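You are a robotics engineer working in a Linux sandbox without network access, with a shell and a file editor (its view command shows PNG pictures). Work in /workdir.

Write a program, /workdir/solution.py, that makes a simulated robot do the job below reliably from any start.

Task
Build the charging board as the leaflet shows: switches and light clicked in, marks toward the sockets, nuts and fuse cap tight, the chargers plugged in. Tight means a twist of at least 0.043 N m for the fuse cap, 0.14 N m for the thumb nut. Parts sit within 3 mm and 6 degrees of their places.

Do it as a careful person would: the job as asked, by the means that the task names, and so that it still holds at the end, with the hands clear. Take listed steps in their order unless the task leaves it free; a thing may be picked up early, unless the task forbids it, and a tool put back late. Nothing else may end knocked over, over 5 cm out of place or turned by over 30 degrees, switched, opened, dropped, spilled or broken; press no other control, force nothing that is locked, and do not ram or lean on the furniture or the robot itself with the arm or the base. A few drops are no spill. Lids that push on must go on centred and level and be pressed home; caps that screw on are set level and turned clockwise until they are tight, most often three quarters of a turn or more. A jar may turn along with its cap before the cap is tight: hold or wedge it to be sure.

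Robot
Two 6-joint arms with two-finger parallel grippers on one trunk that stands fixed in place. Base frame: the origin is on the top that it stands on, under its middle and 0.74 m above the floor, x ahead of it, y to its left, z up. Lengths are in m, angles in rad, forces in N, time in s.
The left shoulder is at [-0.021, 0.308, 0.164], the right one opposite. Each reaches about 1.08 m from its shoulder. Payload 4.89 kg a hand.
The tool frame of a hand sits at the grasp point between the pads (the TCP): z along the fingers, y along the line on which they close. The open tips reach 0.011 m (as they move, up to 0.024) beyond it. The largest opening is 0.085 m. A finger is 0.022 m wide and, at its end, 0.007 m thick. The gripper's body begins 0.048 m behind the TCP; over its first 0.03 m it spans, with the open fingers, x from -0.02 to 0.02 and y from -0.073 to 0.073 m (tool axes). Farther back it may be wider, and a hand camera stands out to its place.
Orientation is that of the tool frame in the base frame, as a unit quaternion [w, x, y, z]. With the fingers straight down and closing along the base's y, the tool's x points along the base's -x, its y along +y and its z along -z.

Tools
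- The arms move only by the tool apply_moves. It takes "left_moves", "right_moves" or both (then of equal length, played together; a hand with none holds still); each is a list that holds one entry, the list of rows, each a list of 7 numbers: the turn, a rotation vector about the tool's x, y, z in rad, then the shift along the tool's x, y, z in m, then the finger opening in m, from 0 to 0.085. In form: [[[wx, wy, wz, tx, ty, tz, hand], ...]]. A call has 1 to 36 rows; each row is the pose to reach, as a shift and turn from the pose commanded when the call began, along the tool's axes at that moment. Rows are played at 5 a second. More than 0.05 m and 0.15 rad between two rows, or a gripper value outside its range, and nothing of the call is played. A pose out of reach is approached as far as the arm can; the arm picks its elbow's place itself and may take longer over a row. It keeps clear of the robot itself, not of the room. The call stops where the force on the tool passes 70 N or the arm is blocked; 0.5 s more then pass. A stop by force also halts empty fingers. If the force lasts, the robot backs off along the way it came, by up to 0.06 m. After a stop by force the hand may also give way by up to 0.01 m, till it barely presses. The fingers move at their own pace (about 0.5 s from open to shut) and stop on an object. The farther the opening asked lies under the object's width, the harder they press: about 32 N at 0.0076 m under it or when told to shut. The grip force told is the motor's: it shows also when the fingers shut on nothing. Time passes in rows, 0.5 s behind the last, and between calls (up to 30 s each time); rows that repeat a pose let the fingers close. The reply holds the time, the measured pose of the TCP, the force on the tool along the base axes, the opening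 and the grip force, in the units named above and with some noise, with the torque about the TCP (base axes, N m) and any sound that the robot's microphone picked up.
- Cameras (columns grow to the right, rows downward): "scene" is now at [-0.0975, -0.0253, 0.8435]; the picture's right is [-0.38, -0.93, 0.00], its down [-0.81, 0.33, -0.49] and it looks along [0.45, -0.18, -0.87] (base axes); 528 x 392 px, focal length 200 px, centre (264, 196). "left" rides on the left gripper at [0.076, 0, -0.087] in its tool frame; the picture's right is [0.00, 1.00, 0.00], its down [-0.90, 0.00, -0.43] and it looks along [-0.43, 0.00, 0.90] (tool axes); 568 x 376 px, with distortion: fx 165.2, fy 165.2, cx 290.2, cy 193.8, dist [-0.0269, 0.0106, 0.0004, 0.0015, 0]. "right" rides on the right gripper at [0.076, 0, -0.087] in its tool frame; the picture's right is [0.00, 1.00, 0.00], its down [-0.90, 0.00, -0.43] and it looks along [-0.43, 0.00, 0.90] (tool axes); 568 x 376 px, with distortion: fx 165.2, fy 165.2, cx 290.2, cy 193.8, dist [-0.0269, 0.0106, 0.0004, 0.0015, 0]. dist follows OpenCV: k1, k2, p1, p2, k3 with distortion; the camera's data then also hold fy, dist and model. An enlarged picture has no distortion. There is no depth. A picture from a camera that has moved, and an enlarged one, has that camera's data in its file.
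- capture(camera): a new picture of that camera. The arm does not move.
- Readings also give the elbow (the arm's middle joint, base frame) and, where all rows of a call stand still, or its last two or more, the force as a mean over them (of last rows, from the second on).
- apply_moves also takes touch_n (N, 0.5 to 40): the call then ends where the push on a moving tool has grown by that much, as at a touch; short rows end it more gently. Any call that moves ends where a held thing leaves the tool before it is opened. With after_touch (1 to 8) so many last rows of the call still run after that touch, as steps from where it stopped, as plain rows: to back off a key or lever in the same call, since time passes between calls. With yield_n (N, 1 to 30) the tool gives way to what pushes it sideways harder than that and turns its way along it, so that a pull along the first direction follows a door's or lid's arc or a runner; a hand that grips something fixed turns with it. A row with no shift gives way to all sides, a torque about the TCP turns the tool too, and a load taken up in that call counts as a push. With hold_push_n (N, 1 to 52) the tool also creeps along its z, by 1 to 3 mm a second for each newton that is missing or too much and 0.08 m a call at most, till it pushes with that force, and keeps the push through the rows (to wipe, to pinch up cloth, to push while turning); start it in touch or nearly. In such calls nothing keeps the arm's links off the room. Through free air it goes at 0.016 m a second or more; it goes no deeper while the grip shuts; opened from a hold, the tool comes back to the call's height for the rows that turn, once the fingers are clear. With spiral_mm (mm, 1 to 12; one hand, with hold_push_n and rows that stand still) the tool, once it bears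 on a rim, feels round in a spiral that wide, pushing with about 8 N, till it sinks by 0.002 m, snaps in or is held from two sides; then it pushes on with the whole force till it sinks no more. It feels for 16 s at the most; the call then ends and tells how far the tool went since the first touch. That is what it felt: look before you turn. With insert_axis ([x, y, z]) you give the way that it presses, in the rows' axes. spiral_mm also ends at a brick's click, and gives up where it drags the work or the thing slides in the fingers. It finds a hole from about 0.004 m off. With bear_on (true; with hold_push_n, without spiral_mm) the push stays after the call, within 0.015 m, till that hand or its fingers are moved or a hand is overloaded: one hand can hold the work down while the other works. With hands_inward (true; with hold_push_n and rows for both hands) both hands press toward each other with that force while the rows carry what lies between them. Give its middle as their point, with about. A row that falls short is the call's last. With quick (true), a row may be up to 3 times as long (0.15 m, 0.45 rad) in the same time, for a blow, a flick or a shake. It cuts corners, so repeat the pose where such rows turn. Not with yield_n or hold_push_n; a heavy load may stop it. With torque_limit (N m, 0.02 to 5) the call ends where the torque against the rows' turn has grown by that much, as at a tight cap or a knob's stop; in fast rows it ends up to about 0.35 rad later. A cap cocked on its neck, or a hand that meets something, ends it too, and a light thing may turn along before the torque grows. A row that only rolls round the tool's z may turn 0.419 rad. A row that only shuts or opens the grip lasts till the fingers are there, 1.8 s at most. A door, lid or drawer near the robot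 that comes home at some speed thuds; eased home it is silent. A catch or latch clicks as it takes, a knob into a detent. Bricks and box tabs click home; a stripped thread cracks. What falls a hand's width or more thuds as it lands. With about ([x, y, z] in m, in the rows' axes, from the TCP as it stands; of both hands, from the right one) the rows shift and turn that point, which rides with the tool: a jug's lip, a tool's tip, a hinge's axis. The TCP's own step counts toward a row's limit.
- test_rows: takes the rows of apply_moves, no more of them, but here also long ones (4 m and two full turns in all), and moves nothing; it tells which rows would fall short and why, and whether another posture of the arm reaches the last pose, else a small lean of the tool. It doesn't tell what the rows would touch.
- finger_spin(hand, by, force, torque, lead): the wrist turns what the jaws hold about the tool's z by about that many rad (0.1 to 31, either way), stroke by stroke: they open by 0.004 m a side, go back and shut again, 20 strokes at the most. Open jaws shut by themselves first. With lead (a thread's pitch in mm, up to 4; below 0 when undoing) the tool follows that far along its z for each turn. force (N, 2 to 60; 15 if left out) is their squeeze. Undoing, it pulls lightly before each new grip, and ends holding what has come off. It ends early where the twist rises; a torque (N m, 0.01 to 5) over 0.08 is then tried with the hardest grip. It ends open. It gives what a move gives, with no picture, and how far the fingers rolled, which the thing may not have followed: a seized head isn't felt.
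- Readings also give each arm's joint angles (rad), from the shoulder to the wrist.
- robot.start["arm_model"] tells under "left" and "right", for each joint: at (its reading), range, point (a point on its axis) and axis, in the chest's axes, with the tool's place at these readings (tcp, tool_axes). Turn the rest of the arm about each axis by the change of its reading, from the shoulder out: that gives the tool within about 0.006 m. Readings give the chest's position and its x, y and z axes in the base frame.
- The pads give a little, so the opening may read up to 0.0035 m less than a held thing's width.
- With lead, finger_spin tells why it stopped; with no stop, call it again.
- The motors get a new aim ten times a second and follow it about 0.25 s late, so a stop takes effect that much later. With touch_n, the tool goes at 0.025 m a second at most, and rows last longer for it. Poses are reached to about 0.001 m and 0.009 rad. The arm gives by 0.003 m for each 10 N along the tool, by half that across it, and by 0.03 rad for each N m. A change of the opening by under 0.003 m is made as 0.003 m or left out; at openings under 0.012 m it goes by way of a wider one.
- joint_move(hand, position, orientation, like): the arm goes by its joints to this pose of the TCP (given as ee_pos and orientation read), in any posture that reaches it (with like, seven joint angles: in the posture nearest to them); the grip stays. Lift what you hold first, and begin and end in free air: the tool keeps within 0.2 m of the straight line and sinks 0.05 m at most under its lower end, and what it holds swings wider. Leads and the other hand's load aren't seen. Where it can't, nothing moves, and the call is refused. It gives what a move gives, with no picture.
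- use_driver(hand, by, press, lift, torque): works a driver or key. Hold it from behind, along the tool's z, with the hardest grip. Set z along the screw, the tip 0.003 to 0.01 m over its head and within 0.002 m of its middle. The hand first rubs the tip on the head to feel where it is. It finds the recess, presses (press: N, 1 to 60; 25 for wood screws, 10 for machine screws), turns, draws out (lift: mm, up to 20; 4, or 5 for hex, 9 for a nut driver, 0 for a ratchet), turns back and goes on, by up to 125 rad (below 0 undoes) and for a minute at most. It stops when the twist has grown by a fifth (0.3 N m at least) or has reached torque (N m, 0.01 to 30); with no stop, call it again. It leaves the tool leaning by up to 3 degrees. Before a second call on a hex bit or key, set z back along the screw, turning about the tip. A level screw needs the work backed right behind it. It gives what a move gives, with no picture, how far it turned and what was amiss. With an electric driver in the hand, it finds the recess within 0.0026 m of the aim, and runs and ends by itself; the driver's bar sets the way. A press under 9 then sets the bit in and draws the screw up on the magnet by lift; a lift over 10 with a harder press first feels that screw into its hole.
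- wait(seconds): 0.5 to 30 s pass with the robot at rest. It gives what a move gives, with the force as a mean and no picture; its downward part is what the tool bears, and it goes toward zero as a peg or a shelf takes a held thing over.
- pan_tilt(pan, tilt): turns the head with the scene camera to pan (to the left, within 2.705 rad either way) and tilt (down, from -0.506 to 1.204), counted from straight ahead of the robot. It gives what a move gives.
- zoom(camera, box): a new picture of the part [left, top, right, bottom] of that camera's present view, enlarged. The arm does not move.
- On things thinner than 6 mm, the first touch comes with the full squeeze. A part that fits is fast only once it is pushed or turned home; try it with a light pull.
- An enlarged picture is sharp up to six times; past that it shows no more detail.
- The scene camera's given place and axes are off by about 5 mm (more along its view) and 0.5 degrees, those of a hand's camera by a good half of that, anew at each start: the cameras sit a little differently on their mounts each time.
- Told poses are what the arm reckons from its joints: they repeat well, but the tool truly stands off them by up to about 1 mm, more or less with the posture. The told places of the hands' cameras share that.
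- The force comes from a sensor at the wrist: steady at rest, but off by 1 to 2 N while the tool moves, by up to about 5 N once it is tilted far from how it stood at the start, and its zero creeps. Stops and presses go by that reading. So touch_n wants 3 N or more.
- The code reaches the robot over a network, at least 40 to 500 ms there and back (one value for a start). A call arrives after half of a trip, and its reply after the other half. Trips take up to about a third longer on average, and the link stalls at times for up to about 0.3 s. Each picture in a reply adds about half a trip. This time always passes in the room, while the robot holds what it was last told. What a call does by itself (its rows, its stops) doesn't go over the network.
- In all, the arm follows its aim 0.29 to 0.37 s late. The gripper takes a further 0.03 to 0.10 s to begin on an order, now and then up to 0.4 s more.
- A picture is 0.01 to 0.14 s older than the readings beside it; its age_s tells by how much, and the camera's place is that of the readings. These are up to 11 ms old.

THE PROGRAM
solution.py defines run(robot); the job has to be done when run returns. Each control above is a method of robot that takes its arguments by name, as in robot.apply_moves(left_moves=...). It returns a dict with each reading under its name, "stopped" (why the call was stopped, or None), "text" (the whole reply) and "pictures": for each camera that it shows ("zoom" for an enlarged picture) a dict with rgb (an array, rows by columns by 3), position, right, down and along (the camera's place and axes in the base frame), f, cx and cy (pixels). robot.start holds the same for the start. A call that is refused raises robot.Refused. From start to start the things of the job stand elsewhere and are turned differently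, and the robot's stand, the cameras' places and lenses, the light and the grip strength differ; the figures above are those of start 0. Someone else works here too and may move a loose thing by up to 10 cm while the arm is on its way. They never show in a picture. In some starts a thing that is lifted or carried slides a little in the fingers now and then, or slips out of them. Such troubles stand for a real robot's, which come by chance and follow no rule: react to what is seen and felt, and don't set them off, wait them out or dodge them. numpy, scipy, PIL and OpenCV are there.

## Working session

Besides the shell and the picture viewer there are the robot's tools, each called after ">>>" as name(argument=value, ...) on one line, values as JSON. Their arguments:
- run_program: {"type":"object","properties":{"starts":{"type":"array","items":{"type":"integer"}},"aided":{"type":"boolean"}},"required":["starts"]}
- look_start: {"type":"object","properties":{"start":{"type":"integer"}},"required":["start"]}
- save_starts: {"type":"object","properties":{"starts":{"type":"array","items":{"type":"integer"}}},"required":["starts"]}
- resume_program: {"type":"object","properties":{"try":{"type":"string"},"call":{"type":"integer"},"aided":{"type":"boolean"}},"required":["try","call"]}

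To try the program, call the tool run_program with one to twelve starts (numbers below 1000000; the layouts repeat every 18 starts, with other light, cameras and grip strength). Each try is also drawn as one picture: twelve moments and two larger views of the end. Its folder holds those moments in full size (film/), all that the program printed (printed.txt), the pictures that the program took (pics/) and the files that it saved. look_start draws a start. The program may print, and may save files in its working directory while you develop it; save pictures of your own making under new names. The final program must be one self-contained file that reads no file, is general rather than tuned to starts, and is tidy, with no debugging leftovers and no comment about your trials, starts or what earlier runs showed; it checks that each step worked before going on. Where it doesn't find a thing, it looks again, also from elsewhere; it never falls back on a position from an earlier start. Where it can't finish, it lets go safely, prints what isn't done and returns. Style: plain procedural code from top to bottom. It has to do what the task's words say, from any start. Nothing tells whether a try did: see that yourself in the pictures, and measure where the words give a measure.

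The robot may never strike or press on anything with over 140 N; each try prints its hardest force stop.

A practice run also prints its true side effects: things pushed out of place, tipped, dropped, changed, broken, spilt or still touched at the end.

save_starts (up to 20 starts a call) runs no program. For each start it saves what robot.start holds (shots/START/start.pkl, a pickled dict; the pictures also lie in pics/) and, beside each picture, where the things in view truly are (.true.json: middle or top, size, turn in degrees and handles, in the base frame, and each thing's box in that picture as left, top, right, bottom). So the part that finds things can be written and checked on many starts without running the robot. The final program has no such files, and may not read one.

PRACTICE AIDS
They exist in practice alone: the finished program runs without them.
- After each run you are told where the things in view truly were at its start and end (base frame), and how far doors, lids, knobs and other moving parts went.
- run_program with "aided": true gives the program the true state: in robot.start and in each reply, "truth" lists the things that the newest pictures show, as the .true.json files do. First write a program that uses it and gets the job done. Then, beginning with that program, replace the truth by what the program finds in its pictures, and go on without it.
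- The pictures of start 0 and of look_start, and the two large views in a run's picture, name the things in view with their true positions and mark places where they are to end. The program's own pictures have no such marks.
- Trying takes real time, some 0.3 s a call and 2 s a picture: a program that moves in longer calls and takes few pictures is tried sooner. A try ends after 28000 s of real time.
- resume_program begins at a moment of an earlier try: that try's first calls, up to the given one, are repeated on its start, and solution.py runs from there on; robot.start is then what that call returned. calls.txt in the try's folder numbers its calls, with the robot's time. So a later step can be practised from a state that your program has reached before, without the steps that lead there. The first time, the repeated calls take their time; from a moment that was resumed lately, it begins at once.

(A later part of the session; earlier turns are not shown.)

```bash
cd /workdir && cat src/70_planning.py src/75_handling.py
```

```text
# ---------------------------------------------------------------- choosing grips
# A move tells the hand, the grip (the thing's pose in the tool frame), the width pinched, the opening before that,
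# the tool's pose for picking, and the pose (relative to the carrier, if any) in which the thing is to end.

# What the fingers pinch to shift a thing (mm): its widths along x and y, and from where to where along its z.
BODY = {"socket": (50, 50, 1, 18), "main switch": (34, 38, 1, 29), "small switch": (22, 38, 1, 29),
        "pilot light": (13.7, 13.7, 1, 31), "thumb nut": (22, 22, 7, 17), "fuse": (5.5, 5.5, 0, 25),
        "fuse cap": (24, 24, 1, 17), "white charger": (42, 44, 4, 30), "black charger": (42, 44, 4, 30)}
# What they pinch to fit it: the widths along x and y, and where the finger tips may end, the best place first.
HEAD = {"socket": (44.1, 44.1, [(0, 0, 20.5)]), "main switch": (34, 38, [(0, 0, 21)]), "small switch": (22, 38, [(0, 0, 21)]),
        "pilot light": (0, 13.7, [(0, 0, 22)]), "cover": (0, 12, [(0, -4.5, 10.6), (25, -4.5, 10.6)]),
        "thumb nut": (0, 22, [(0, 0, 10.5)]), "fuse": (0, 5.5, [(0, 0, 12)]), "fuse cap": (0, 24, [(0, 0, 7)]),
        **dict.fromkeys(CHARGERS, (42, 44, [(0, 0, 12), (0, 0, 18)]))}
# What is screwed on: its pitch (mm), how far the hand follows it each turn (mm), and the twist (N m) that it gets.
THREADS = {"thumb nut": (1.0, 0.5, 0.2), "fuse cap": (2.0, 2.0, 0.07)}
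RELEASE = 0.005
FINGER_ROOM = 0.002


def grip_on(across, toward, tip, width):
    """The grip whose fingers close along across, point toward, and end at tip, all in the thing's frame."""
    return inverse(pose(tip - toward * tip_reach(width), np.column_stack([np.cross(across, toward), across, toward])))


def same_poses(kind, T):
    """The poses in which a thing cannot be told from how it is; a round one that lies gets a level y axis."""
    if kind not in ROUND:
        return [T]
    if abs(T[2, 2]) > 0.7:
        return [T @ spin(EZ, k * PI / 6) for k in range(12)]
    return [T @ spin(EZ, np.arctan2(T[2, 1], T[2, 0]))]


def hand_room(hand, tools, opening, boxes, wary=0.006):
    """The slack of the hand at each of these poses, and on its way straight down to them."""
    tools, gaps = np.array(tools), np.ones(len(tools))
    for height in (0, 0.04, 0.09):
        left = gaps > 0
        stances = postures(hand, raised(tools[left], height))
        gaps[left] = np.minimum(gaps[left], slack(hand, stances, hand_balls(opening), boxes, stump(other(hand)), FINGER_ROOM, wary))
    return gaps


def discomfort(gaps):
    """What it costs to have only so much slack."""
    return 1000 * np.maximum(0.003 - gaps, 0)


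def picks(thing, hand, grip, width, T):
    """The ways in which a hand can take a thing with this grip, and see it on its way down."""
    tools = np.array([start @ inverse(grip) for start in T])
    boxes = boxes_of(state["things"] if "real" not in thing else all_but(thing["real"]))
    for play_, penalty in ((0.016, 0), (0.009, 2)):
        gaps = hand_room(hand, tools, width + play_, boxes, 0.0) * sees(hand, raised(tools, 0.055), middle_of(thing))
        if gaps.max() > 0:
            return [{"hand": hand, "grip": grip, "width": width, "opening": width + play_, "pick": pick,
                     "cost": penalty + discomfort(room) + 0.7 * effort(posture(hand), stance) + 3 * (hand != state["busy"])}
                    for pick, stance, room in zip(tools, postures(hand, tools), gaps) if room > 0]
    return []


def seatings(kind, seat, leans, shallower=0.0):
    """The hands, grips and seats with which such a thing can be fitted from above, the fingers leaning by one of these angles."""
    *widths, tips = HEAD[kind]
    seats, boxes = np.array(same_poses(kind, seat)), boxes_of(all_but(*loose(kind)))
    results = []
    for hand, lean in product(HANDS, leans):
        for across, width in zip((EX, EY, -EX, -EY), MM * np.array(widths * 2)):
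            for tip in tips if width and (kind not in ROUND or across[1] > 0) else ():
                grip = grip_on(across, turn(across * lean) @ -EZ, MM * np.array(tip) + (0.01 * abs(lean) + shallower) * EZ, width)
                tools = board()["T"] @ seats @ inverse(grip)
                gaps = hand_room(hand, tools, width + RELEASE, boxes)
                if gaps.max() > 0:
                    results.append((hand, grip, width, seats[gaps > 0], postures(hand, tools[gaps > 0]), discomfort(gaps[gaps > 0])))
                    break
    return results


def final_move(thing, ways):
    """The best move that takes a thing from where it stands to its seat, or None."""
    moves = []
    for hand, grip, width, seats, stances, costs in ways if thing["T"][2, 2] > (0.65 if thing.get("askew") else 0.95) else ():
        for move in picks(thing, hand, grip, width, same_poses(thing["kind"], thing["T"])):
            total = costs + effort(stances, postures(hand, move["pick"])) + 0.5 * np.abs(stances[:, 5]) + 8 * stances[:, 1]
            moves.append(dict(move, final=True, carrier=board(), target=seats[total.argmin()], cost=move["cost"] + total.min()))
    return min(moves, key=lambda move: move["cost"], default=None)


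def pinch_point(kind, across, toward, ups, depth):
    """Where the finger tips best end on a thing, and the share of it that they cover.

    The thing rests with each of ups upward, and the fingers keep within depth of its top.
    Fingers that lean only to get at it keep to their own side of it.
    """
    wide_x, wide_y, low, high = np.array(BODY[kind]) * MM
    side, half = np.cross(across, EZ), 0.0 if kind in ROUND else (wide_y if across[0] else wide_x) / 2 - 0.002
    face = grid(np.linspace(-half, half, 9), np.linspace(low, high, 15)).reshape(-1, 2) @ [side, EZ]
    tips = grid(np.arange(-0.025, 0.0251, MM), np.arange(low - 0.01, high + 0.01, MM)).reshape(-1, 2) @ [side, EZ]
    edge = np.cross(across, toward)
    for up in ups:
        floor = max((MODELS[kind]["points"][0] @ up).min(), (MODELS[kind]["hull"] @ up).max() - depth)
        tips = tips[tips @ up - 0.011 * abs(edge @ up) > floor + FINGER_ROOM + 0.0006]
    if not len(tips):
        return None, 0.0
    offsets = face - tips[:, None]
    covered = (np.abs(offsets @ edge) < 0.0105) & (offsets @ toward < -0.0005) & (offsets @ toward > -0.026)
    centres = covered @ face / np.maximum(covered.sum(1), 1)[:, None]
    wanted = face.mean(0) - 0.025 * (toward - ups[0] * (ups[0] @ toward)) * (ups[0] @ ups[1] > 0.5)
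    merit = covered.mean(1) - 5 * np.linalg.norm(centres - wanted, axis=1) - np.abs((centres - tips) @ edge)
    return tips[merit.argmax()], covered[merit.argmax()].mean()


def resting_places(thing, rest):
    """Free places where a thing can be set down, turned as rest is: the carrier, if any, and the poses relative to it."""
    kind, real = thing["kind"], thing.get("real", thing)
    turned = np.array([spin(EZ, k * PI / 8) @ rest for k in range(16)])
    if kind in CHARGERS and rest[2, 2] > 0.9:
        if not of_kind("rack"):
            return None, np.zeros((0, 4, 4))
        pins = np.vstack(MODELS[kind]["points"][-3:]) @ turned[:, 1, :3].T
        turned[:, 1, 3] = -(pins.max(0) + pins.min(0)) / 2
        carrier, spots = of_kind("rack")[0], np.array([(x, 0, RACK_TOP) for x in np.arange(-0.1, 0.101, 0.02)])
        world, needed = carry(carrier["T"], spots), 0.008
    else:
        turned = np.array([rested(kind, T) for T in turned])
        carrier, spots, needed = None, table_spots(0.04, 0.07), 0.025
        world = spots
    balls = np.column_stack([world + 0.015 * EZ, np.full(len(world), MODELS[kind]["radius"] * 0.85)])
    free = box_gaps(balls[:, None], boxes_of(all_but(real, carrier)) + MAST) > needed
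    for point in state["taken"]:
        free &= np.linalg.norm((world - point)[:, :2], axis=1) > 0.05
    return carrier, np.array([pose(spot_) @ T for spot_ in spots[free] for T in turned]).reshape(-1, 4, 4)


def pinches(kind, up, upright):
    """The grips that shift a thing which has this side up: with each its width, how the thing will then lie, and a cost."""
    for across, width in zip((EX, EY, -EX, -EY), MM * np.array(BODY[kind][:2] * 2)):
        if abs(across @ up) > 0.72 or (kind in ROUND and up[2] > 0.7 and across[1] <= 0):
            continue
        for then in (EZ,) if upright else (EZ, np.cross(across, EZ), np.cross(EZ, across)):
            if then @ up > 0.5:
                styles = [(0, 1), (0.5, 1), (-0.5, 1), (0.8, 1), (-0.8, 1), (0, 0.012), (0, 0.009)]
            else:
                styles = [(lean, 1) for lean in (0, 0.13, -0.13, 0.26, -0.26) if then @ up > -0.5]
            for lean, depth in styles:
                toward = turn(across * lean) @ -(up + then)
                toward -= across * (across @ toward)
                toward /= np.linalg.norm(toward)
                tip, cover = pinch_point(kind, across, toward, (up, then), depth)
                if cover > 0.14:
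                    rest = pose(rotation=np.array([np.cross(across, then), across, then]))
                    cost = 2 * abs(lean) + 4 * abs(across @ up) - (30 if kind == "thumb nut" else 6) * cover
                    yield grip_on(across, toward, tip, width), width, rest, cost


def shifting_moves(thing, goal, upright):
    """Moves that set a thing down elsewhere, if so asked only upright, the best first; one askew may be taken square to its faces."""
    starts, boxes = same_poses(thing["kind"], thing["T"]), boxes_of(all_but(thing.get("real", thing)))
    up, moves = starts[0][2, :3], []
    ups = [up, np.sign(up) * np.eye(3)[np.abs(up).argmax()]] if thing.get("askew") and np.abs(up).max() < 0.98 else [up]
    for (grip, width, rest, cost), hand in product((pinch for up in ups for pinch in pinches(thing["kind"], up, upright)), HANDS):
        for move in sorted(picks(thing, hand, grip, width, starts), key=lambda move: move["cost"])[:1]:
            carrier, targets = resting_places(thing, rest)
            tools = (carrier["T"] if carrier else np.eye(4)) @ targets @ inverse(grip)
            stances = postures(hand, tools)
            to_foot = np.hypot(tools[:, 0, 3] - FOOT[0], np.abs(tools[:, 1, 3]) + FOOT[1])
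            to_mast = np.hypot(np.maximum(tools[:, 0, 3], 0), tools[:, 1, 3])
            costs = (move["cost"] + cost + effort(stances, postures(hand, move["pick"]))
                     + 5 * np.linalg.norm(tools[:, :2, 3] - goal[:2, 3], axis=1) + 60 * np.maximum(0.28 - np.minimum(to_foot, to_mast + 0.08), 0))
            order = np.argsort(costs)
            order = order[arm(hand, stances[order])[2]]
            order = order[spread_out(len(order), 150, 10)]
            moves += [dict(move, final=False, carrier=carrier, target=targets[k], cost=costs[k] + discomfort(room))
                      for k, room in zip(order, hand_room(hand, tools[order], width + 0.012, boxes)) if room > 0]
    return sorted(moves, key=lambda move: move["cost"])


def spread_out(length, count, dense):
    """About so many places in a list of this length, the first ones close together."""
    return np.unique(np.geomspace(dense, length + dense, count, endpoint=False).astype(int) - dense)[:length]


def end_pose(move):
    return move["carrier"]["T"] @ move["target"] if move["carrier"] else move["target"]


def plan(thing, seat):
    """The first move of the shortest way to bring a thing to its seat on the board, or None."""
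    def first_move(thing_, stops):
        if not stops:
            return final_move(thing_, ways)
        moves = shifting_moves(thing_, board()["T"] @ seat, stops == 1)
        for k in spread_out(len(moves), 30 if stops == 1 else 16, 1):
            if first_move({"kind": kind, "T": end_pose(moves[k]), "real": thing}, stops - 1):
                return moves[k]
        return None

    kind, ways = thing["kind"], []
    for leans in [(0,)] + [(0.15, -0.15), (0.3, -0.3)] * (kind not in THREADS and kind != "cover"):
        if not ways or (kind == "fuse" and "on" in thing):
            ways = seatings(kind, seat, leans)
            move = final_move(thing, ways)
            if move:
                return move
    move = (first_move(thing, 1) or first_move(thing, 2)) if ways and kind in BODY else None
    for shallower in (0.002, 0.004) if thing.get("askew") and kind not in THREADS else ():
        move = move or final_move(thing, seatings(kind, seat, (0, 0.2, -0.2), shallower))
    return move


# ---------------------------------------------------------------- taking and setting down

NUDGE = 0.055


def look_at(thing, move):
    """Bring a hand over a thing, for this move if there is one, and see how the thing lies; gives the hand, if it got there."""
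    hand, goal = (move["hand"], move["pick"]) if move else best_view(middle_of(thing), 0.13)
    if hand not in state["adjusted"]:
        adjust_camera(hand)
    state["opening"][hand] = max(move["opening"], 0.045) if move else WIDEST
    if not get_over(hand, goal, 0.03 if move else 0):
        return None
    picture = inspect(hand, thing.get("on", thing))
    if not picture or ("on" in thing and support(picture, thing, state["things"]) < 0.5):
        missed = thing if picture else thing.get("on", thing)
        state["gone"].append(missed)
        lose(missed)
        find_missing(wide_view(hand), 6)
        raise RuntimeError(f"the {thing['kind']} is not where it was seen")
    return hand


def nudge(thing):
    """Push a thing that no grip reaches toward free room, with shut fingers."""
    middle, others, body = middle_of(thing), boxes_of(all_but(thing)), load_balls(thing["kind"], thing["T"])
    pushes = []
    for way, hand in product(drum(0, 0, (2000, 0))[::2], HANDS):
        gaps = box_gaps(np.array([body + (*way * k, 0) for k in np.linspace(0, NUDGE, 5)]), others + MAST, 0.08)
        if gaps[1:].min() > min(gaps[0] - 0.0005, 0.004) and inside_table(middle + NUDGE * way) > 0.06:
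            behind = middle * (1, 1, 0) + way * (((outline(thing) - middle) @ way).min() - 0.022) + (outline(thing)[:, 2].min() + 0.009) * EZ
            starts = pointing(behind, tip_reach(0), (0, 0.45))
            room = hand_room(hand, starts, 0, boxes_of(state["things"]), 0.0)
            for T, room_ in zip(starts[room > 0], room[room > 0]):
                stroke = line(T, pose(way * (NUDGE + 0.012)) @ T)
                stances = postures(hand, stroke)
                room_ = min(room_, slack(hand, stances, hand_balls(0), others, stump(other(hand)), FINGER_ROOM).min())
                if room_ > 0:
                    cost = 3 * discomfort(room_) + 0.3 * effort(stances[0], posture(hand)) - 200 * gaps[-1] + 20 * T[2, 2]
                    pushes.append((cost + 10 * (hand not in state["adjusted"]), hand, T, stroke, way))
    if not pushes:
        raise RuntimeError(f"no grip is free on the {thing['kind']}")
    _, hand, start, stroke, way = min(pushes, key=lambda push: push[0])
    state["opening"][hand] = 0.0
    if get_over(hand, start):
        if lower(hand, start) < 0.003:
            play(hand, stroke, touch_n=8.0)
            place(thing, pose(way * max((tool(hand) - start)[:3, 3] @ way - 0.012, 0)) @ thing["T"])
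            play(hand, line(tool(hand), pose(-0.006 * way) @ tool(hand)))
        lift(hand, 0.04)


def get_ready(thing, move, seat):
    """Bring a hand right over a thing, with a fresh look at it; gives the move for which it is then ready."""
    for looks in range(10):
        hand = look_at(thing, move)
        move = plan(thing, seat)
        if hand and (not move or looks == 6):
            nudge(thing)
            move = plan(thing, seat)
        elif move and move["hand"] == hand:
            distance, angle = apart(tool(hand), raised(move["pick"], tool(hand)[2, 3] - move["pick"][2, 3]))
            if distance < 0.02 and angle < 0.3:
                if accepted(hand, descent(hand, move["pick"])):
                    return move
                move = plan(thing, seat)
    raise RuntimeError(f"no hand gets at the {thing['kind']}")


def take_up(thing, move):
    """Grip the thing under the hand; onto one that lies askew, the fingers go the last bit along their own length."""
    hand, pick = move["hand"], move["pick"]
    outside = pick @ shift(0, 0, -0.015 if thing.get("askew") else 0)
    play(hand, descent(hand, outside) + [pick], move["opening"], touch_n=5.0)
    if tool(hand)[2, 3] - pick[2, 3] > 0.003:
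        lift(hand, 0.04)
        raise RuntimeError(f"something is in the way at the {thing['kind']}")
    set_fingers(hand, 0)
    if not -0.004 < gap(hand) - move["width"] < 0.002:
        set_fingers(hand, move["opening"])
        lift(hand, 0.04)
        raise RuntimeError(f"the fingers missed the {thing['kind']}")
    grip = move["grip"].copy()
    grip[::2, 3] = (inverse(tool(hand)) @ pick @ grip)[::2, 3]
    if thing.pop("on", None):
        state["gone"].append(dict(thing))
    thing.update(grip=grip, T=tool(hand) @ grip, move=move)
    state["held"][hand] = thing
    freedom = in_hand(hand, 0.003, 0.1) if thing.get("askew") else in_hand(hand, 0.0001, 0.004)
    fit([take(hand, outline(thing, 0.015))], [(thing, freedom)], 0.002, all_but(thing))


def still_held(hand):
    return gap(hand) > 0.6 * state["held"][hand]["move"]["width"]


def let_go(hand, play_):
    """Open the fingers by so much and draw them up off the thing."""
    thing = state["held"].pop(hand)
    set_fingers(hand, max(thing["move"]["width"], gap(hand)) + play_)
    play(hand, line(tool(hand), raised(tool(hand), 0.045)))


def in_hand(hand, slide, swing):
    """The freedom of a held thing, which may have slid and swung between the pads; the fuse shows too little of that."""
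    freedom = np.diag([max(slide, 0.002), 0.001, slide, 0.003, swing, 0.005]) @ np.kron(np.eye(2), tool(hand)[:3, :3].T)
    return freedom[1:2] if state["held"][hand]["kind"] == "fuse" else freedom


def sight(hand, move):
    """Look at the held thing and at what it goes onto, and note how both truly lie; tells whether the first sits as it should."""
    thing, carrier = state["held"][hand], move["carrier"]
    picture = take(hand, np.vstack([outline(thing, 0.015), outline(dict(thing, T=end_pose(move)), 0.035)]))
    if not still_held(hand):
        raise RuntimeError(f"the {thing['kind']} has slipped out")
    before, others = thing["T"], all_but(thing)
    fit([picture], [(thing, in_hand(hand, 0.0001, 0.004))], 0.002, others)
    unslid, borne_out = thing["T"], support(picture, thing, others)
    if thing["kind"] != "fuse" and (apart(before, unslid)[0] > 0.001 or borne_out < 0.6):
        place(thing, before)
        place(thing, scan(picture, thing, in_hand(hand, 0.012, 0.35)[::2], 0.001, others))
        fit([picture], [(thing, in_hand(hand, 0.003, 0.1))], 0.002, others)
        if support(picture, thing, others) < borne_out + 0.05:
            place(thing, unslid)
    if carrier and follow_up(picture, carrier, 0.004) < 0.72:
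        if not relocate(wide_view(hand), carrier):
            if carrier is not board():
                lose(carrier)
            raise RuntimeError(f"the {carrier['kind']} is not where it was seen")
        follow_up(picture, carrier, 0.002)
    return support(picture, thing, others) > 0.6 and apart(thing["grip"], move["grip"])[1] < 0.17


def aim(move):
    """The tool's pose with which the held thing is where it is to end."""
    return end_pose(move) @ inverse(state["held"][move["hand"]]["grip"])


def set_down(move):
    """Carry the held thing to its resting place and leave it there; if it has swung in the fingers, it may touch early."""
    hand = move["hand"]
    travel(hand, aim(move))
    early = 0.014 if sight(hand, move) else 0.045
    goal = raised(aim(move), -0.002)
    if lower(hand, goal, 3.0) > 0.005 and ("blocked" in state["reply"]["text"] or lower(hand, goal, 3.0) > early):
        state["taken"].append(end_pose(move)[:3, 3])
        raise RuntimeError("the resting place is taken")
    thing = state["held"][hand]
    let_go(hand, 0.012)
    place(thing, end_pose(move))
    thing["askew"] = False


def put_back(hand):
    """Leave what a hand holds where it was taken from, or else on what lies under it."""
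    thing = state["held"][hand]
    spot_ = thing["move"]["pick"]
    try:
        if still_held(hand):
            travel(hand, spot_)
    except RuntimeError:
        spot_ = raised(tool(hand), -tool(hand)[2, 3])
    if still_held(hand):
        lower(hand, raised(spot_, -0.002), 3.0)
    if not still_held(hand):
        thing["fell"] = True
        lose(thing)
    let_go(hand, 0.012)
```

```bash
cd /workdir && cat src/80_fitting.py src/90_run.py src/60_survey.py
```

```text
# ---------------------------------------------------------------- fitting parts to the board

# For each part: how high over its seat it is clear of the board (mm), how high it stands once it has entered (mm),
# and the push (N) that takes it home.
FITS = {"socket": (18, 0, 8), "main switch": (18, 13.5, 25), "small switch": (18, 13.5, 25), "pilot light": (18, 13, 22),
        "cover": (11, 0, 0), "thumb nut": (10, 5.8, 4), "fuse": (9, 0, 0), "fuse cap": (13, 4.5, 4),
        **dict.fromkeys(CHARGERS, (22, 12.5, 30))}
CLICKING = ("main switch", "small switch", "pilot light") + CHARGERS
# The fingers have no room at the seats of these, which slide the last bit by themselves.
SLIDES = {"cover": 0.007, "fuse": 0.008}


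def height_left(move):
    """How far the held thing stands above its seat."""
    return tool(move["hand"])[2, 3] - aim(move)[2, 3]


def press(move, force, **options):
    """Push the held thing straight down, and note if it clicks."""
    hand = move["hand"]
    play(hand, [tool(hand)] * 10, hold_push_n=force, insert_axis=(-tool(hand)[2, :3]).tolist(), **options)
    move["clicked"] = "snap" in state["reply"]["text"] or move.get("clicked", False)


def enter(move, clear, entered):
    """Line the held thing up over its seat and feel it in."""
    hand = move["hand"]
    travel(hand, raised(aim(move), clear + 0.01))
    sight(hand, move)
    for spiral in (3, 4, 5):
        lower(hand, raised(aim(move), clear + 0.003))
        sight(hand, move)
        if apart(state["held"][hand]["grip"], move["grip"])[1] > 0.17:
            raise RuntimeError("it has swung in the fingers")
        lower(hand, raised(aim(move), -0.003), 4.0)
        if entered + 0.002 < height_left(move) < clear + 0.003:
            press(move, 8, spiral_mm=spiral)
        if height_left(move) < entered + 0.002 and still_held(hand):
            return
        play(hand, line(tool(hand), raised(tool(hand), max(clear + 0.004 - height_left(move), 0.004))))
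    raise RuntimeError("it does not go in")


def tighten(move, entered, pitch, lead, torque):
    """Screw the held thing down, the fingers centred on its thread; tells whether it came tight at the thread's end."""
    hand, home = move["hand"], end_pose(move) @ inverse(move["grip"])
    for _ in range(6):
        upright = turn(np.cross(EZ, tool(hand)[:3, 2])) @ tool(hand)[:3, :3]
        centred = pose(home[:3, 3] + max(entered - lead * MM * move.get("turns", 0), 0) * EZ, upright)
        distance, angle = apart(tool(hand), centred)
        if distance > 0.001 or angle > 0.025:
            set_fingers(hand, move["width"] + 0.01)
            play(hand, [centred] * 2)
        reply = call("finger_spin", hand=hand, by=12.0, force=20.0, torque=torque, lead=lead)
        state["opening"][hand] = gap(hand)
        move["turns"] = move.get("turns", 0) + float(re.search(r"rolled: (-?[\d.]+)", reply["text"])[1]) / (2 * PI)
        if reply["stopped"]:
            return "rose to the torque" in reply["text"] and move["turns"] * pitch * MM > 0.6 * entered
    return False


def standing_proud(hand, thing, seat):
    """Look at a part on the board: how far its highest point is over its place, or None if it is not seen there."""
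    base = board()
    play(hand, line(tool(hand), raised(tool(hand), 0.01)) * 3, 0.06)
    place(thing, base["T"] @ seat)
    picture = take(hand, outline(thing, 0.03))
    follow_up(picture, base, 0.002)
    place(thing, base["T"] @ seat)
    trial = dict(thing, T=scan(picture, thing, np.array([[0, 0, 0.016, 0, 0, 0]]), 0.0005, all_but(thing)))
    tilt = min(0.01, 0.0004 / MODELS[thing["kind"]]["radius"])
    fit([picture], [(trial, np.diag([0.0003, 0.0003, 0.005, tilt, tilt, tilt]))], 0.002, all_but(thing))
    if support(picture, trial, all_but(thing)) < 0.5:
        return None
    return (outline(trial) - outline(thing))[:, 2].max()


def grip_again(thing, move, height):
    """Take hold of a part that stands this high over its seat."""
    hand = move["hand"]
    state["opening"][hand] = move["width"] + RELEASE
    lower(hand, raised(end_pose(move) @ inverse(move["grip"]), height))
    set_fingers(hand, 0)
    thing["grip"], state["held"][hand] = move["grip"], thing


def fit_in(move):
    """Bring the held thing to its seat and push or screw it home; tells whether it is felt, heard or seen to be there."""
    hand = move["hand"]
    thing = state["held"][hand]
    kind = thing["kind"]
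    clear, entered, force = np.array(FITS[kind]) * (MM, MM, 1)
    enter(move, clear, entered)
    felt = False
    for harder in (1, 1.3, 1.6):
        if force:
            press(move, force * harder)
        left = max(height_left(move), 0)
        felt |= tighten(move, entered, *THREADS[kind]) if kind in THREADS else move["clicked"] if kind in CLICKING else left < 0.002
        let_go(hand, RELEASE)
        proud = standing_proud(hand, thing, raised(move["target"], -SLIDES.get(kind, 0)))
        seen = proud is not None and proud < 0.0018 + 0.018 * MODELS[kind]["radius"]
        if felt and (seen or proud is None) or not force or harder == 1.6:
            break
        grip_again(thing, move, left if proud is None else max(proud, 0))
    thing["on"] = board()
    return felt or (seen and kind not in THREADS)


# ---------------------------------------------------------------- the job

# The leaflet's steps: each part and where the hand leaves it on the base (mm).
STEPS = [("socket", (x, 33, 18)) for x in COLUMNS] + [("main switch", (-112, -37, 18))]
STEPS += [("small switch", (x, -37, 18)) for x in COLUMNS] + [("pilot light", (-157, -45, 18)), ("cover", (0, 0, 43))]
STEPS += [("thumb nut", (x, y, 44)) for x, y in STUDS] + [("fuse", (*HOLDER, 40)), ("fuse cap", (*HOLDER, 45))]
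STEPS += [(kind, (x, 33, 48)) for kind, x in zip(CHARGERS + CHARGERS[::-1], COLUMNS)]


def attempt(action, *arguments):
    """What the action gives; or None if it runs into trouble, and the hands are then emptied."""
    try:
        return action(*arguments)
    except (RuntimeError, state["robot"].Refused) as trouble:
        print(f"  trouble: {trouble}")
        for hand in list(state["held"]):
            put_back(hand)
        return None


def choose(kind, seat):
    """The loose thing of this kind to take next, and its first move if one is free; one that lies on the board goes first."""
    things = [thing for thing in loose(kind) if outline(thing)[:, 2].min() > 0.012] or loose(kind)
    things.sort(key=lambda thing: thing.get("tries", 0) + np.linalg.norm(thing["T"][:3, 3] - board()["T"][:3, 3]))
    for thing in things:
        move = plan(thing, seat)
        if move:
            return thing, move
    return things[0], None


def bring_home(kind, seat):
    """Find such a part, turn it upright if need be, and fit it; tells whether it is in its seat."""
    if kind in CHARGERS:
        search("rack")
    if not search(kind):
        return False
    thing, move = choose(kind, seat)
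    thing["tries"] = thing.get("tries", 0) + 1
    for _ in range(4):
        move = get_ready(thing, move, seat)
        take_up(thing, move)
        if move["final"]:
            return fit_in(move)
        set_down(move)
        move = plan(thing, seat)
    raise RuntimeError(f"the {kind} does not come upright")


def do_step(kind, seat):
    """Fit one part, looking over the table anew if that keeps going wrong; tells whether it worked."""
    print(f"{kind} at {seat[:2]} mm")
    for tries in range(10):
        if tries % 3 == 0:
            state["barred"] = {hand: [] for hand in HANDS}
        if tries % 3 == 2:
            attempt(survey)
        outcome = attempt(bring_home, kind, shift(*MM * np.array(seat)))
        if outcome is not None:
            return outcome
    return False


def run(robot):
    begin(robot)
    left = list(STEPS)
    if search("base"):
        while left and do_step(*left[0]):
            left.pop(0)
    for hand in HANDS:
        attempt(back_off, hand)
    print("not done: " + ", ".join(kind for kind, _ in left) if left else "the board is built")


# ---------------------------------------------------------------- the table, seen from above

def find_table(picture):
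    """Note the outline of the grey top that the robot stands on, and the wall where there is one."""
    ground = np.stack(np.meshgrid(np.arange(-0.8, 1.4, 0.005), np.arange(-1.3, 1.3, 0.005), 0.0), axis=-1)[:, :, 0]
    pixels = project(picture, ground)
    seen = pixels_at(picture["robot"], pixels) > 8.9
    colours = pixels_at(cv2.GaussianBlur(picture["rgb"].astype(np.float32), (0, 0), 1.2), pixels)
    near = seen & (np.linalg.norm(ground, axis=2) < 0.25)
    light, warmth, green = np.moveaxis(tones(colours, np.median(colours[near], axis=0)), -1, 0)
    even = cv2.morphologyEx(light, cv2.MORPH_GRADIENT, np.ones((5, 5))) < 0.15
    grey = even & seen & (np.abs(warmth) < 0.05) & (np.abs(green) < 0.04) & (np.abs(light) < 0.6)
    grey = cv2.morphologyEx(grey.astype(np.uint8), cv2.MORPH_OPEN, np.ones((7, 7)))
    _, patches, sizes, _ = cv2.connectedComponentsWithStats(grey)
    top = ground[(grey > 0) & (sizes[patches, cv2.CC_STAT_AREA] > 400)]
    wall = ground[even & seen & (green > 0.09) & (np.linalg.norm(ground, axis=2) < 1.4)]
    if len(wall) > 2000:
        angles, distances = np.radians(np.arange(0, 360, 0.5)), np.arange(0, 1.5, 0.004)
        wrong = [np.searchsorted(np.sort(wall[::5] @ n), distances) - np.searchsorted(np.sort(top[::5] @ n), distances)
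                 for n in np.stack([np.cos(angles), np.sin(angles), 0 * angles], axis=1)]
        i, j = np.unravel_index(cv2.GaussianBlur(np.array(wrong, float), (0, 0), 2).argmin(), np.shape(wrong))
        state["room"] = [(spin(EZ, angles[i]) @ shift(distances[j] + 0.5, 0, 0), np.array([0.5, 3, 3]), 0.0)]
        top = top[top @ turn(EZ * angles[i])[:, 0] < distances[j]]
    middle, size, angle = cv2.minAreaRect(top[:, :2].astype(np.float32))
    state["table"] = (shift(*middle, 0) @ spin(EZ, np.radians(angle)), np.array(size) / 2)


def inside_table(points):
    """How far each point lies inside that part of the table which the arms reach."""
    frame, half = state["table"]
    return np.minimum(np.min(half - np.abs(carry(inverse(frame), points)[..., :2]), axis=-1),
                      0.95 - np.hypot(points[..., 0] - FOOT[0], np.abs(points[..., 1]) + FOOT[1]))


def table_spots(step, margin):
    """Points all over the table."""
    spots = np.stack(np.meshgrid(np.arange(-0.3, 1.1, step), np.arange(-1.2, 1.2, step), 0.0), axis=-1).reshape(-1, 3)
    return spots[inside_table(spots) > margin]


def clear_view(eye):
    """Move the arms to where they hide least of the table from the scene camera."""
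    spots = table_spots(0.04, 0.02)
    ways = (spots - eye) / np.linalg.norm(spots - eye, axis=1, keepdims=True)
    worth = np.exp(-np.sum((spots - spots.mean(0)) ** 2, axis=1) / 0.3)
    for hand in HANDS:
        choices = perches(hand)
        balls = link_balls(whole_arm(hand, choices)) - (*eye, 0)
        hidden = np.sum(balls[..., :3] ** 2, axis=2)[..., None] - (balls[..., :3] @ ways.T) ** 2 < (balls[..., 3:] + 0.01) ** 2
        costs = hidden.any(1) @ worth + 0.15 * effort(choices, posture(hand)) ** 2
        perch(hand, choices[np.argsort(costs)])


def overview(times=3):
    """The whole table in one fine picture, pieced together from enlarged views of the scene camera."""
    middle = table_spots(0.05, 0).mean(0) - state["eye"]["scene"]
    call("pan_tilt", pan=float(np.arctan2(middle[1], middle[0])), tilt=1.2)
    clear_view(state["eye"]["scene"])
    raw = call("capture", camera="scene")["pictures"]["scene"]
    wide = prepare("scene", raw)
    find_table(wide)
    size = np.array(raw["rgb"].shape[1::-1])
    spots = table_spots(0.02, 0)
    pixels = np.clip(project(wide, np.vstack([spots, spots + 0.05 * EZ])), 0, size)
    coarse = cv2.resize(raw["rgb"], None, fx=times, fy=times, interpolation=cv2.INTER_CUBIC).astype(np.float32)
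    fine, tile = coarse.copy(), size // times
    for top in np.arange(pixels[:, 1].min(), pixels[:, 1].max(), tile[1] - 2):
        band = pixels[(pixels[:, 1] >= top) & (pixels[:, 1] <= top + tile[1]), 0]
        for left in np.arange(band.min(), band.max(), tile[0] - 2):
            corner = np.minimum((left, top), size - tile).astype(int)
            part = call("zoom", camera="scene", box=[*corner.tolist(), *(corner + tile).tolist()])["pictures"]["zoom"]
            scale = times * raw["f"] / part["f"]
            warp = np.array([[scale, 0, times * raw["cx"] - scale * part["cx"]], [0, scale, times * raw["cy"] - scale * part["cy"]]])
            warp[:, 2] += (scale - 1) / 2
            patch_ = cv2.warpAffine(np.dstack([part["rgb"], np.ones(part["rgb"].shape[:2])]).astype(np.float32), warp, tuple(size * times))
            covered = patch_[..., 3] > 0.999
            fine[covered] = patch_[covered, :3] * np.median((coarse[covered] + 1) / (patch_[covered, :3] + 1), axis=0)
    return prepare("scene", dict(raw, rgb=fine, f=times * raw["f"], cx=times * raw["cx"], cy=times * raw["cy"]))


def find_missing(picture, tries):
    """Add what a wide picture shows of the things that are not known yet."""
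    for kind in LARGE:
        picture.pop("tones", None)
        discover(picture, [kind], 3)
    picture.pop("tones", None)
    discover(picture, [kind for kind in COUNTS if kind not in LARGE + ("fuse",)], tries)
    for stand in of_kind("stand")[:not of_kind("fuse")]:
        fuse = {"kind": "fuse", "T": raised(stand["T"], 0.004), "on": stand}
        if not refuted(fuse) if picture["camera"] == "scene" else support(picture, fuse, state["things"]) > 0.7:
            state["things"].append(fuse)
    discover(picture, ["fuse"], 4)


def update_from(picture):
    """Bring the list of things up to date with the picture of the whole table."""
    for base in of_kind("base"):
        relocate(picture, base)
    for thing in list(state["things"]):
        if "on" not in thing and thing["kind"] not in ("leaflet", "base") and in_view(picture, thing) > 0.5:
            trial = dict(thing)
            fit([picture], [(trial, flat())], 0.003, all_but(thing))
            if support(picture, trial, all_but(thing)) < 0.5:
                forget(thing)
    find_missing(picture, 14)


def hidden(points):
    """Which of these points the last overview did not show."""
    return pixels_at(state["overview"]["robot"], project(state["overview"], points)[None])[0] < 8.9


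def survey():
    """Look over the whole table with the scene camera; while something is missing, hidden spots count as taken."""
    state["overview"] = overview()
    update_from(state["overview"])
    state["cruise"] = CRUISE if of_kind("leaflet") else 0.3
    spots = table_spots(0.04, 0.07)
    state["taken"] = list(spots[hidden(spots)]) if len(state["things"]) < sum(COUNTS.values()) else []


def begin(robot):
    state.update(robot=robot, reply={}, tool={}, eye={}, mount={}, things=[], held={}, room=[], cruise=0.3, adjusted=[], busy=None,
                 barred={hand: [] for hand in HANDS}, lost=[], astray=set(), gone=[], taken=[])
    note_reply(robot.start)
    for camera, raw in robot.start["pictures"].items():
        state["mount"][camera] = np.eye(4)
        state["eye"][camera] = raw["position"] if camera == "scene" else inverse(tool(camera)) @ told_view(raw)
    state["opening"] = {hand: gap(hand) for hand in HANDS}
    find_table(prepare("scene", robot.start["pictures"]["scene"]))
```

```bash
cd /workdir && cat tmp/t68.py; cat dev/debug.py; cat dev/move.py; cat dev/drop.py; cat dev/e7.py; cat dev/fast.py
```

```text
exec(open('/workdir/dev/off.py').read())
cv2.setNumThreads(1)
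rng=np.random.default_rng(1)
fs=sorted(glob.glob('runs/026_start70/*_wide.pkl')+glob.glob('runs/025_start*/*_wide.pkl')+glob.glob('runs/023_start4[79]/*_wide.pkl'))
for f in fs[::2]:
    d=restore(f); p=d['picture']
    for kind in ('base','rack'):
        if not of_kind(kind): continue
        th=of_kind(kind)[0]
        if in_view(p,th)<0.4 or np.linalg.norm((view(p)[:3,3]-middle_of(th))[:2])>0.2: continue
        s0=follow_up(p,th,0.004); T0=th['T']; out=[]
        if s0<0.6: continue
        for k in range(2):
            a,dd=rng.uniform(0,2*PI),rng.uniform(0.03,0.1)
            place(th,T0@shift(0.06,0.01,0) if k==0 else nudged(T0,np.array([dd*np.cos(a),dd*np.sin(a),0,0,0,rng.normal(0,0.15)])))
            t=time.time(); ok=relocate(p,th); out.append('%s err %.1f %.0fs'%(ok,apart(th['T'],T0)[0]*1e3,time.time()-t)); place(th,T0)
        print(f[5:-9],kind,len(parts_on(th)),'sup %.2f'%s0,*out,flush=True)


# ---------------------------------------------------------------- dev hooks
import pickle, time, copy, traceback
np.set_printoptions(precision=4, suppress=True, linewidth=170)
DEV = {"n": 0, "t0": time.time(), "truth": {}}
_call = call
def call(control, **arguments):
    t = time.time()
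    r = _call(control, **arguments)
    short = {k: (len(v[0]) if k.endswith("_moves") else v) for k, v in arguments.items()}
    extra = ""
    for h in HANDS:
        if (h + "_moves" in arguments or arguments.get("hand") == h) and control != "test_rows":
            extra = f"p={np.array(r[h+'_ee_pos'])} F={r[h+'_contact_force']} M={r[h+'_moment']} o={r[h+'_opening']} g={r[h+'_gripper_force']}"
    known = ("time_s", "left_", "right_", "chest", "head")
    words = " | ".join(l for l in r["text"].splitlines() if l.strip() and not l.startswith(known) and "joints allow a turn" not in l)
    DEV["n"] += 1
    with open("log.txt", "a") as f:
        f.write(f"[{DEV['n']}] t={r['time_s']} real={time.time()-DEV['t0']:.0f} {control} {short} {extra} {'STOP '+str(r['stopped']) if r['stopped'] else ''} {words[:700] if control not in ('zoom','capture') else ''}\n")
    if r.get("truth"):
        DEV["truth_now"] = r["truth"]
    return r
def note(*a):
    with open("log.txt", "a") as f:
        print("   ", *a, file=f)
def dump(name, **what):
    st = {k: v for k, v in state.items() if k not in ("robot", "reply", "overview")}
    st["reply"] = {k: v for k, v in state["reply"].items() if k != "pictures"}
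    def slim(p):
        return dict(p, root=None, rgb=cv2.imencode(".png", np.clip(p["rgb"], 0, 255).round().astype(np.uint8))[1], robot=cv2.imencode(".png", (p["robot"] * 5000).astype(np.uint16))[1], tones=None, grain=None)
    what = {k: slim(v) if isinstance(v, dict) and "rgb" in v else v for k, v in what.items()}
    pickle.dump(dict(what, state=st, truth=DEV.get("truth_now")), open(name + ".pkl", "wb"))

def rel(T, to=None):
    L = T if to is None else inverse(to) @ T
    return f"{(L[:3,3]*1e3).round(2)} rot {np.degrees(turn_vector(L)).round(2)}"
def draw(p, things=None):
    im = np.clip(p["rgb"], 0, 255).astype(np.uint8).copy()
    im = cv2.resize(im, None, fx=1.5, fy=1.5, interpolation=cv2.INTER_CUBIC)
    for t in (state["things"] if things is None else things):
        P, _, st = visible_edges(p, t, state["things"], most=1500)
        for (u, v), s in zip(project(p, carry(t["T"], P)), st):
            cv2.circle(im, (int(round((u + .5) * 1.5 - .5)), int(round((v + .5) * 1.5 - .5))), 0, (0, 255, 0) if np.linalg.norm(s) > 1.5 else (255, 0, 255), -1)
    return im
def show(name, p=None):
    t = time.process_time()
    cv2.imwrite(f"{DEV['n']:04d}_{name}.jpg", draw(DEV["picture"] if p is None else p)[..., ::-1])
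_take = take
def take(hand, points):
    DEV["picture"] = _take(hand, points)
    return DEV["picture"]
_inspect = inspect
def inspect(hand, thing):
    before = thing["T"]; st = copy.deepcopy(state["things"]); DEV["picture"] = None
    ok = _inspect(hand, thing)
    note("inspect", thing["kind"], bool(ok), "at", middle_of(thing), "up", thing["T"][2, :3].round(1), "moved", rel(thing["T"], before), "sup %.2f" % support(DEV["picture"], thing, state["things"]))
    show("inspect"); dump(f"{DEV['n']:04d}_inspect", picture=DEV["picture"], before=st, index=[t is thing for t in state["things"]].index(True))
    return ok
_sight = sight
def sight(hand, move):
    thing = state["held"][hand]; g = thing["grip"]; c = move["carrier"] and move["carrier"]["T"]; st = copy.deepcopy(state["things"])
    try:
        return _sight(hand, move)
    finally:
        note("sight", thing["kind"], "in hand", rel(thing["grip"] @ inverse(g), None), "sup %.2f" % support(DEV["picture"], thing, state["things"]),
             "" if c is None else "carrier moved " + rel(move["carrier"]["T"], c) + " sup %.2f" % support(DEV["picture"], move["carrier"], state["things"]))
        show("sight"); dump(f"{DEV['n']:04d}_sight", picture=DEV["picture"], before=st, move=move)
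_plan = plan
def plan(thing, seat):
    t = time.process_time(); m = _plan(thing, seat)
    note("plan", thing["kind"], middle_of(thing), "%.1fs" % (time.process_time() - t), m and (m["hand"], "FINAL" if m["final"] else end_pose(m)[:3, 3].round(3).tolist(), "tilt %.0f" % np.degrees(np.arccos(-m["pick"][2, 2].clip(-1, 1))), "up then %.0f" % end_pose(m)[2, 2], "w %.0f o %.0f cost %.1f" % (m["width"] * 1e3, m["opening"] * 1e3, m["cost"])))
    return m
_adjust = adjust_camera
def adjust_camera(hand):
    _adjust(hand)
    note("mount", hand, rel(state["mount"][hand]), "scene", rel(state["mount"]["scene"]), "base", rel(of_kind("base")[0]["T"]))
    show("adjust")
_survey = survey
def survey():
    _survey()
    note("survey missing", {k: COUNTS[k] - len(of_kind(k)) for k in COUNTS if len(of_kind(k)) < COUNTS[k]})
    show("survey", state["overview"]); dump(f"{DEV['n']:04d}_survey", picture=state["overview"])
def checkpoint(name):
    st = {k: v for k, v in state.items() if k not in ("robot", "reply")}
    st["overview"] = dict(st["overview"], rgb=None, root=None, tones=None, grain=None, robot=st["overview"]["robot"].astype(np.float16)) if state["adjusted"] else st["overview"]
    st["reply"] = {k: v for k, v in state["reply"].items() if k != "pictures"}
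    pickle.dump(dict(state=st, n=DEV["n"], pictures=state["robot"].start["pictures"]), open(f"cp_{name}.pkl", "wb")); note("CHECKPOINT", name, "call", DEV["n"])
def resume(robot, f):
    d = pickle.load(open(f, "rb")); state.update(d["state"]); state["robot"] = robot; DEV["n"] = d["n"]
    robot.start["pictures"] = d["pictures"]; state["overview"]["robot"] = np.float32(state["overview"]["robot"])
_fit = fit
def fit(pictures, loose, error, others, mount=0.0):
    if mount and len(pictures) > 1:
        dump(f"{DEV['n']:04d}_bundle", **{f"p{i}": p for i, p in enumerate(pictures)})
    _fit(pictures, loose, error, others, mount)

def true_near(thing):
    c = [t for t in DEV.get("truth_now") or [] if t["name"].split()[-1] in thing["kind"] or t["name"].split()[0] in thing["kind"]]
    if not c: return ""
    t = min(c, key=lambda t: np.linalg.norm(t["centre"] - middle_of(thing)))
    return f"TRUE d={((t['centre'] - middle_of(thing)) * 1e3).round(1)} z={t['foot_top_z']} tilt={t['tilt']}"
_proud = standing_proud
def standing_proud(hand, thing, seat):
    r = _proud(hand, thing, seat)
    note("proud", thing["kind"], r and round(r * 1e3, 1), "sup %.2f" % support(DEV["picture"], thing, state["things"]), true_near(thing))
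    show("done"); dump(f"{DEV['n']:04d}_done", picture=DEV["picture"], index=[t is thing for t in state["things"]].index(True), seat=seat)
    return r
_press = press
def press(m, force, **options):
    r = _press(m, force, **options)
    note("off", rel(state["held"][m["hand"]]["T"], end_pose(m)))
    return r
_lower = lower
def lower(hand, goal, touch=5.0):
    r = _lower(hand, goal, touch)
    if hand in state["held"] and state["reply"]["stopped"]:
        note("off", rel(state["held"][hand]["T"], end_pose(state["held"][hand]["move"])))
    return r
_take_up = take_up
def take_up(thing, m):
    _take_up(thing, m)
    note("took", thing["kind"], "in hand", rel(thing["grip"] @ inverse(m["grip"])), "sup %.2f" % support(DEV["picture"], thing, state["things"]), true_near(thing))
    show("took"); dump(f"{DEV['n']:04d}_took", picture=DEV["picture"])
_find_missing = find_missing
def find_missing(picture, tries):
    n = list(state["things"]); _find_missing(picture, tries)
    if picture["camera"] != "scene":
        note("found", [(t["kind"], middle_of(t).round(3).tolist()) for t in state["things"] if not any(t is o for o in n)])
        show("wide", picture); dump(f"{DEV['n']:04d}_wide", picture=picture, before=n)
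_print = print
def print(*a, **k):
    _print(*a, **k)
    if not k: note("PRINT", *a)
_do_step = do_step
def do_step(*step):
    i = STEPS.index(step); note("STEP", i, step); checkpoint(str(i))
    try:
        return _do_step(*step)
    except Exception:
        note("CRASH", traceback.format_exc()); raise
_nudge = nudge
def nudge(thing):
    a = middle_of(thing); dump(f"{DEV['n']:04d}_nudge", index=[t is thing for t in state["things"]].index(True)); _nudge(thing); note("nudged", thing["kind"], a, middle_of(thing))
_do_step3 = do_step
def do_step(*step):
    rng = DEV.setdefault("rng2", np.random.default_rng(int(abs(board()["T"][1, 3]) * 1e6)))
    when = DEV.setdefault("when", {int(rng.choice([1, 2, 5, 7])): "base", int(rng.choice([11, 12, 14, 17])): "base", 10: "cover", 13: "stand", 15: "rack"})
    kind = when.get(STEPS.index(step))
    if kind and of_kind(kind) and (kind == "base" or rng.random() < 0.6):
        a, d = rng.uniform(0, 2 * PI), rng.uniform(0.04, 0.1)
        thing = of_kind(kind)[0]
        note("INJECTED MOVE", kind, "true", rel(thing["T"]), "by", d * np.cos(a), d * np.sin(a))
        place(thing, nudged(thing["T"], np.array([d * np.cos(a), d * np.sin(a), 0, 0, 0, rng.normal(0, 0.1)])))
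    return _do_step3(*step)
_follow = follow
def follow(hand, tools, opening=None):
    th = state["held"].get(hand)
    rng = DEV.setdefault("rng", np.random.default_rng(int(abs(board()["T"][0, 3]) * 1e6) if of_kind("base") else 1)) if th else None
    if th and th["move"]["final"] and len(tools) > 5 and th["kind"] != "fuse" and DEV.get("dropped") != DEV["step"]:
        DEV["dropped"] = DEV["step"]
        if rng.random() < {"cover": 0.5, "small switch": 0.2, "socket": 0.25}.get(th["kind"], 0.3):
            local = np.array([carry(inverse(board()["T"]) @ T @ th["grip"], MODELS[th["kind"]]["middle"]) for T in tools])
            over = np.flatnonzero((np.abs(local[:, 0]) < 0.2) & (np.abs(local[:, 1]) < 0.095) & (np.arange(len(tools)) > 1))
            over = over[np.unique(local[over].round(3), axis=0, return_index=True)[1]]
            k = int(rng.choice(over)) if len(over) else len(tools) - 1
            _follow(hand, tools[:k + 1])
            note("INJECTED DROP", th["kind"], local[k])
            set_fingers(hand, th["move"]["width"] + 0.02); set_fingers(hand, 0)
            raise RuntimeError("injected drop")
    return _follow(hand, tools, opening)
_do_step2 = do_step
def do_step(*step):
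    DEV["step"] = step
    return _do_step2(*step)
_attempt = attempt
def attempt(action, *arguments):
    if DEV.get("troubles", 0) >= 5 and action in (bring_home, survey):
        return False
    r = _attempt(action, *arguments)
    if r is None and action is bring_home:
        DEV["troubles"] = DEV.get("troubles", 0) + 1
    return r
def run(robot):
    begin(robot)
    search("base")
    failed = 0
    for step in STEPS:
        DEV["troubles"] = 0
        try:
            ok = do_step(*step)
        except Exception as e:
            print("crash", repr(e)); ok = False
            for hand in list(state["held"]):
                thing = state["held"][hand]; let_go(hand, 0.01); forget(thing)
        if not ok:
            print("FAILED", step); failed += 1
        if failed >= 3 or state["reply"]["time_s"] > 1900:
            break
    for hand in HANDS:
        attempt(back_off, hand)
_tighten = tighten
def tighten(move, entered, pitch, lead, torque):
    return True if pitch < 1.5 else _tighten(move, entered, pitch, lead, torque)
_proud2 = standing_proud
def standing_proud(hand, thing, seat):
    r = _proud2(hand, thing, seat)
    return 0 if thing["kind"] == "thumb nut" else r
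```

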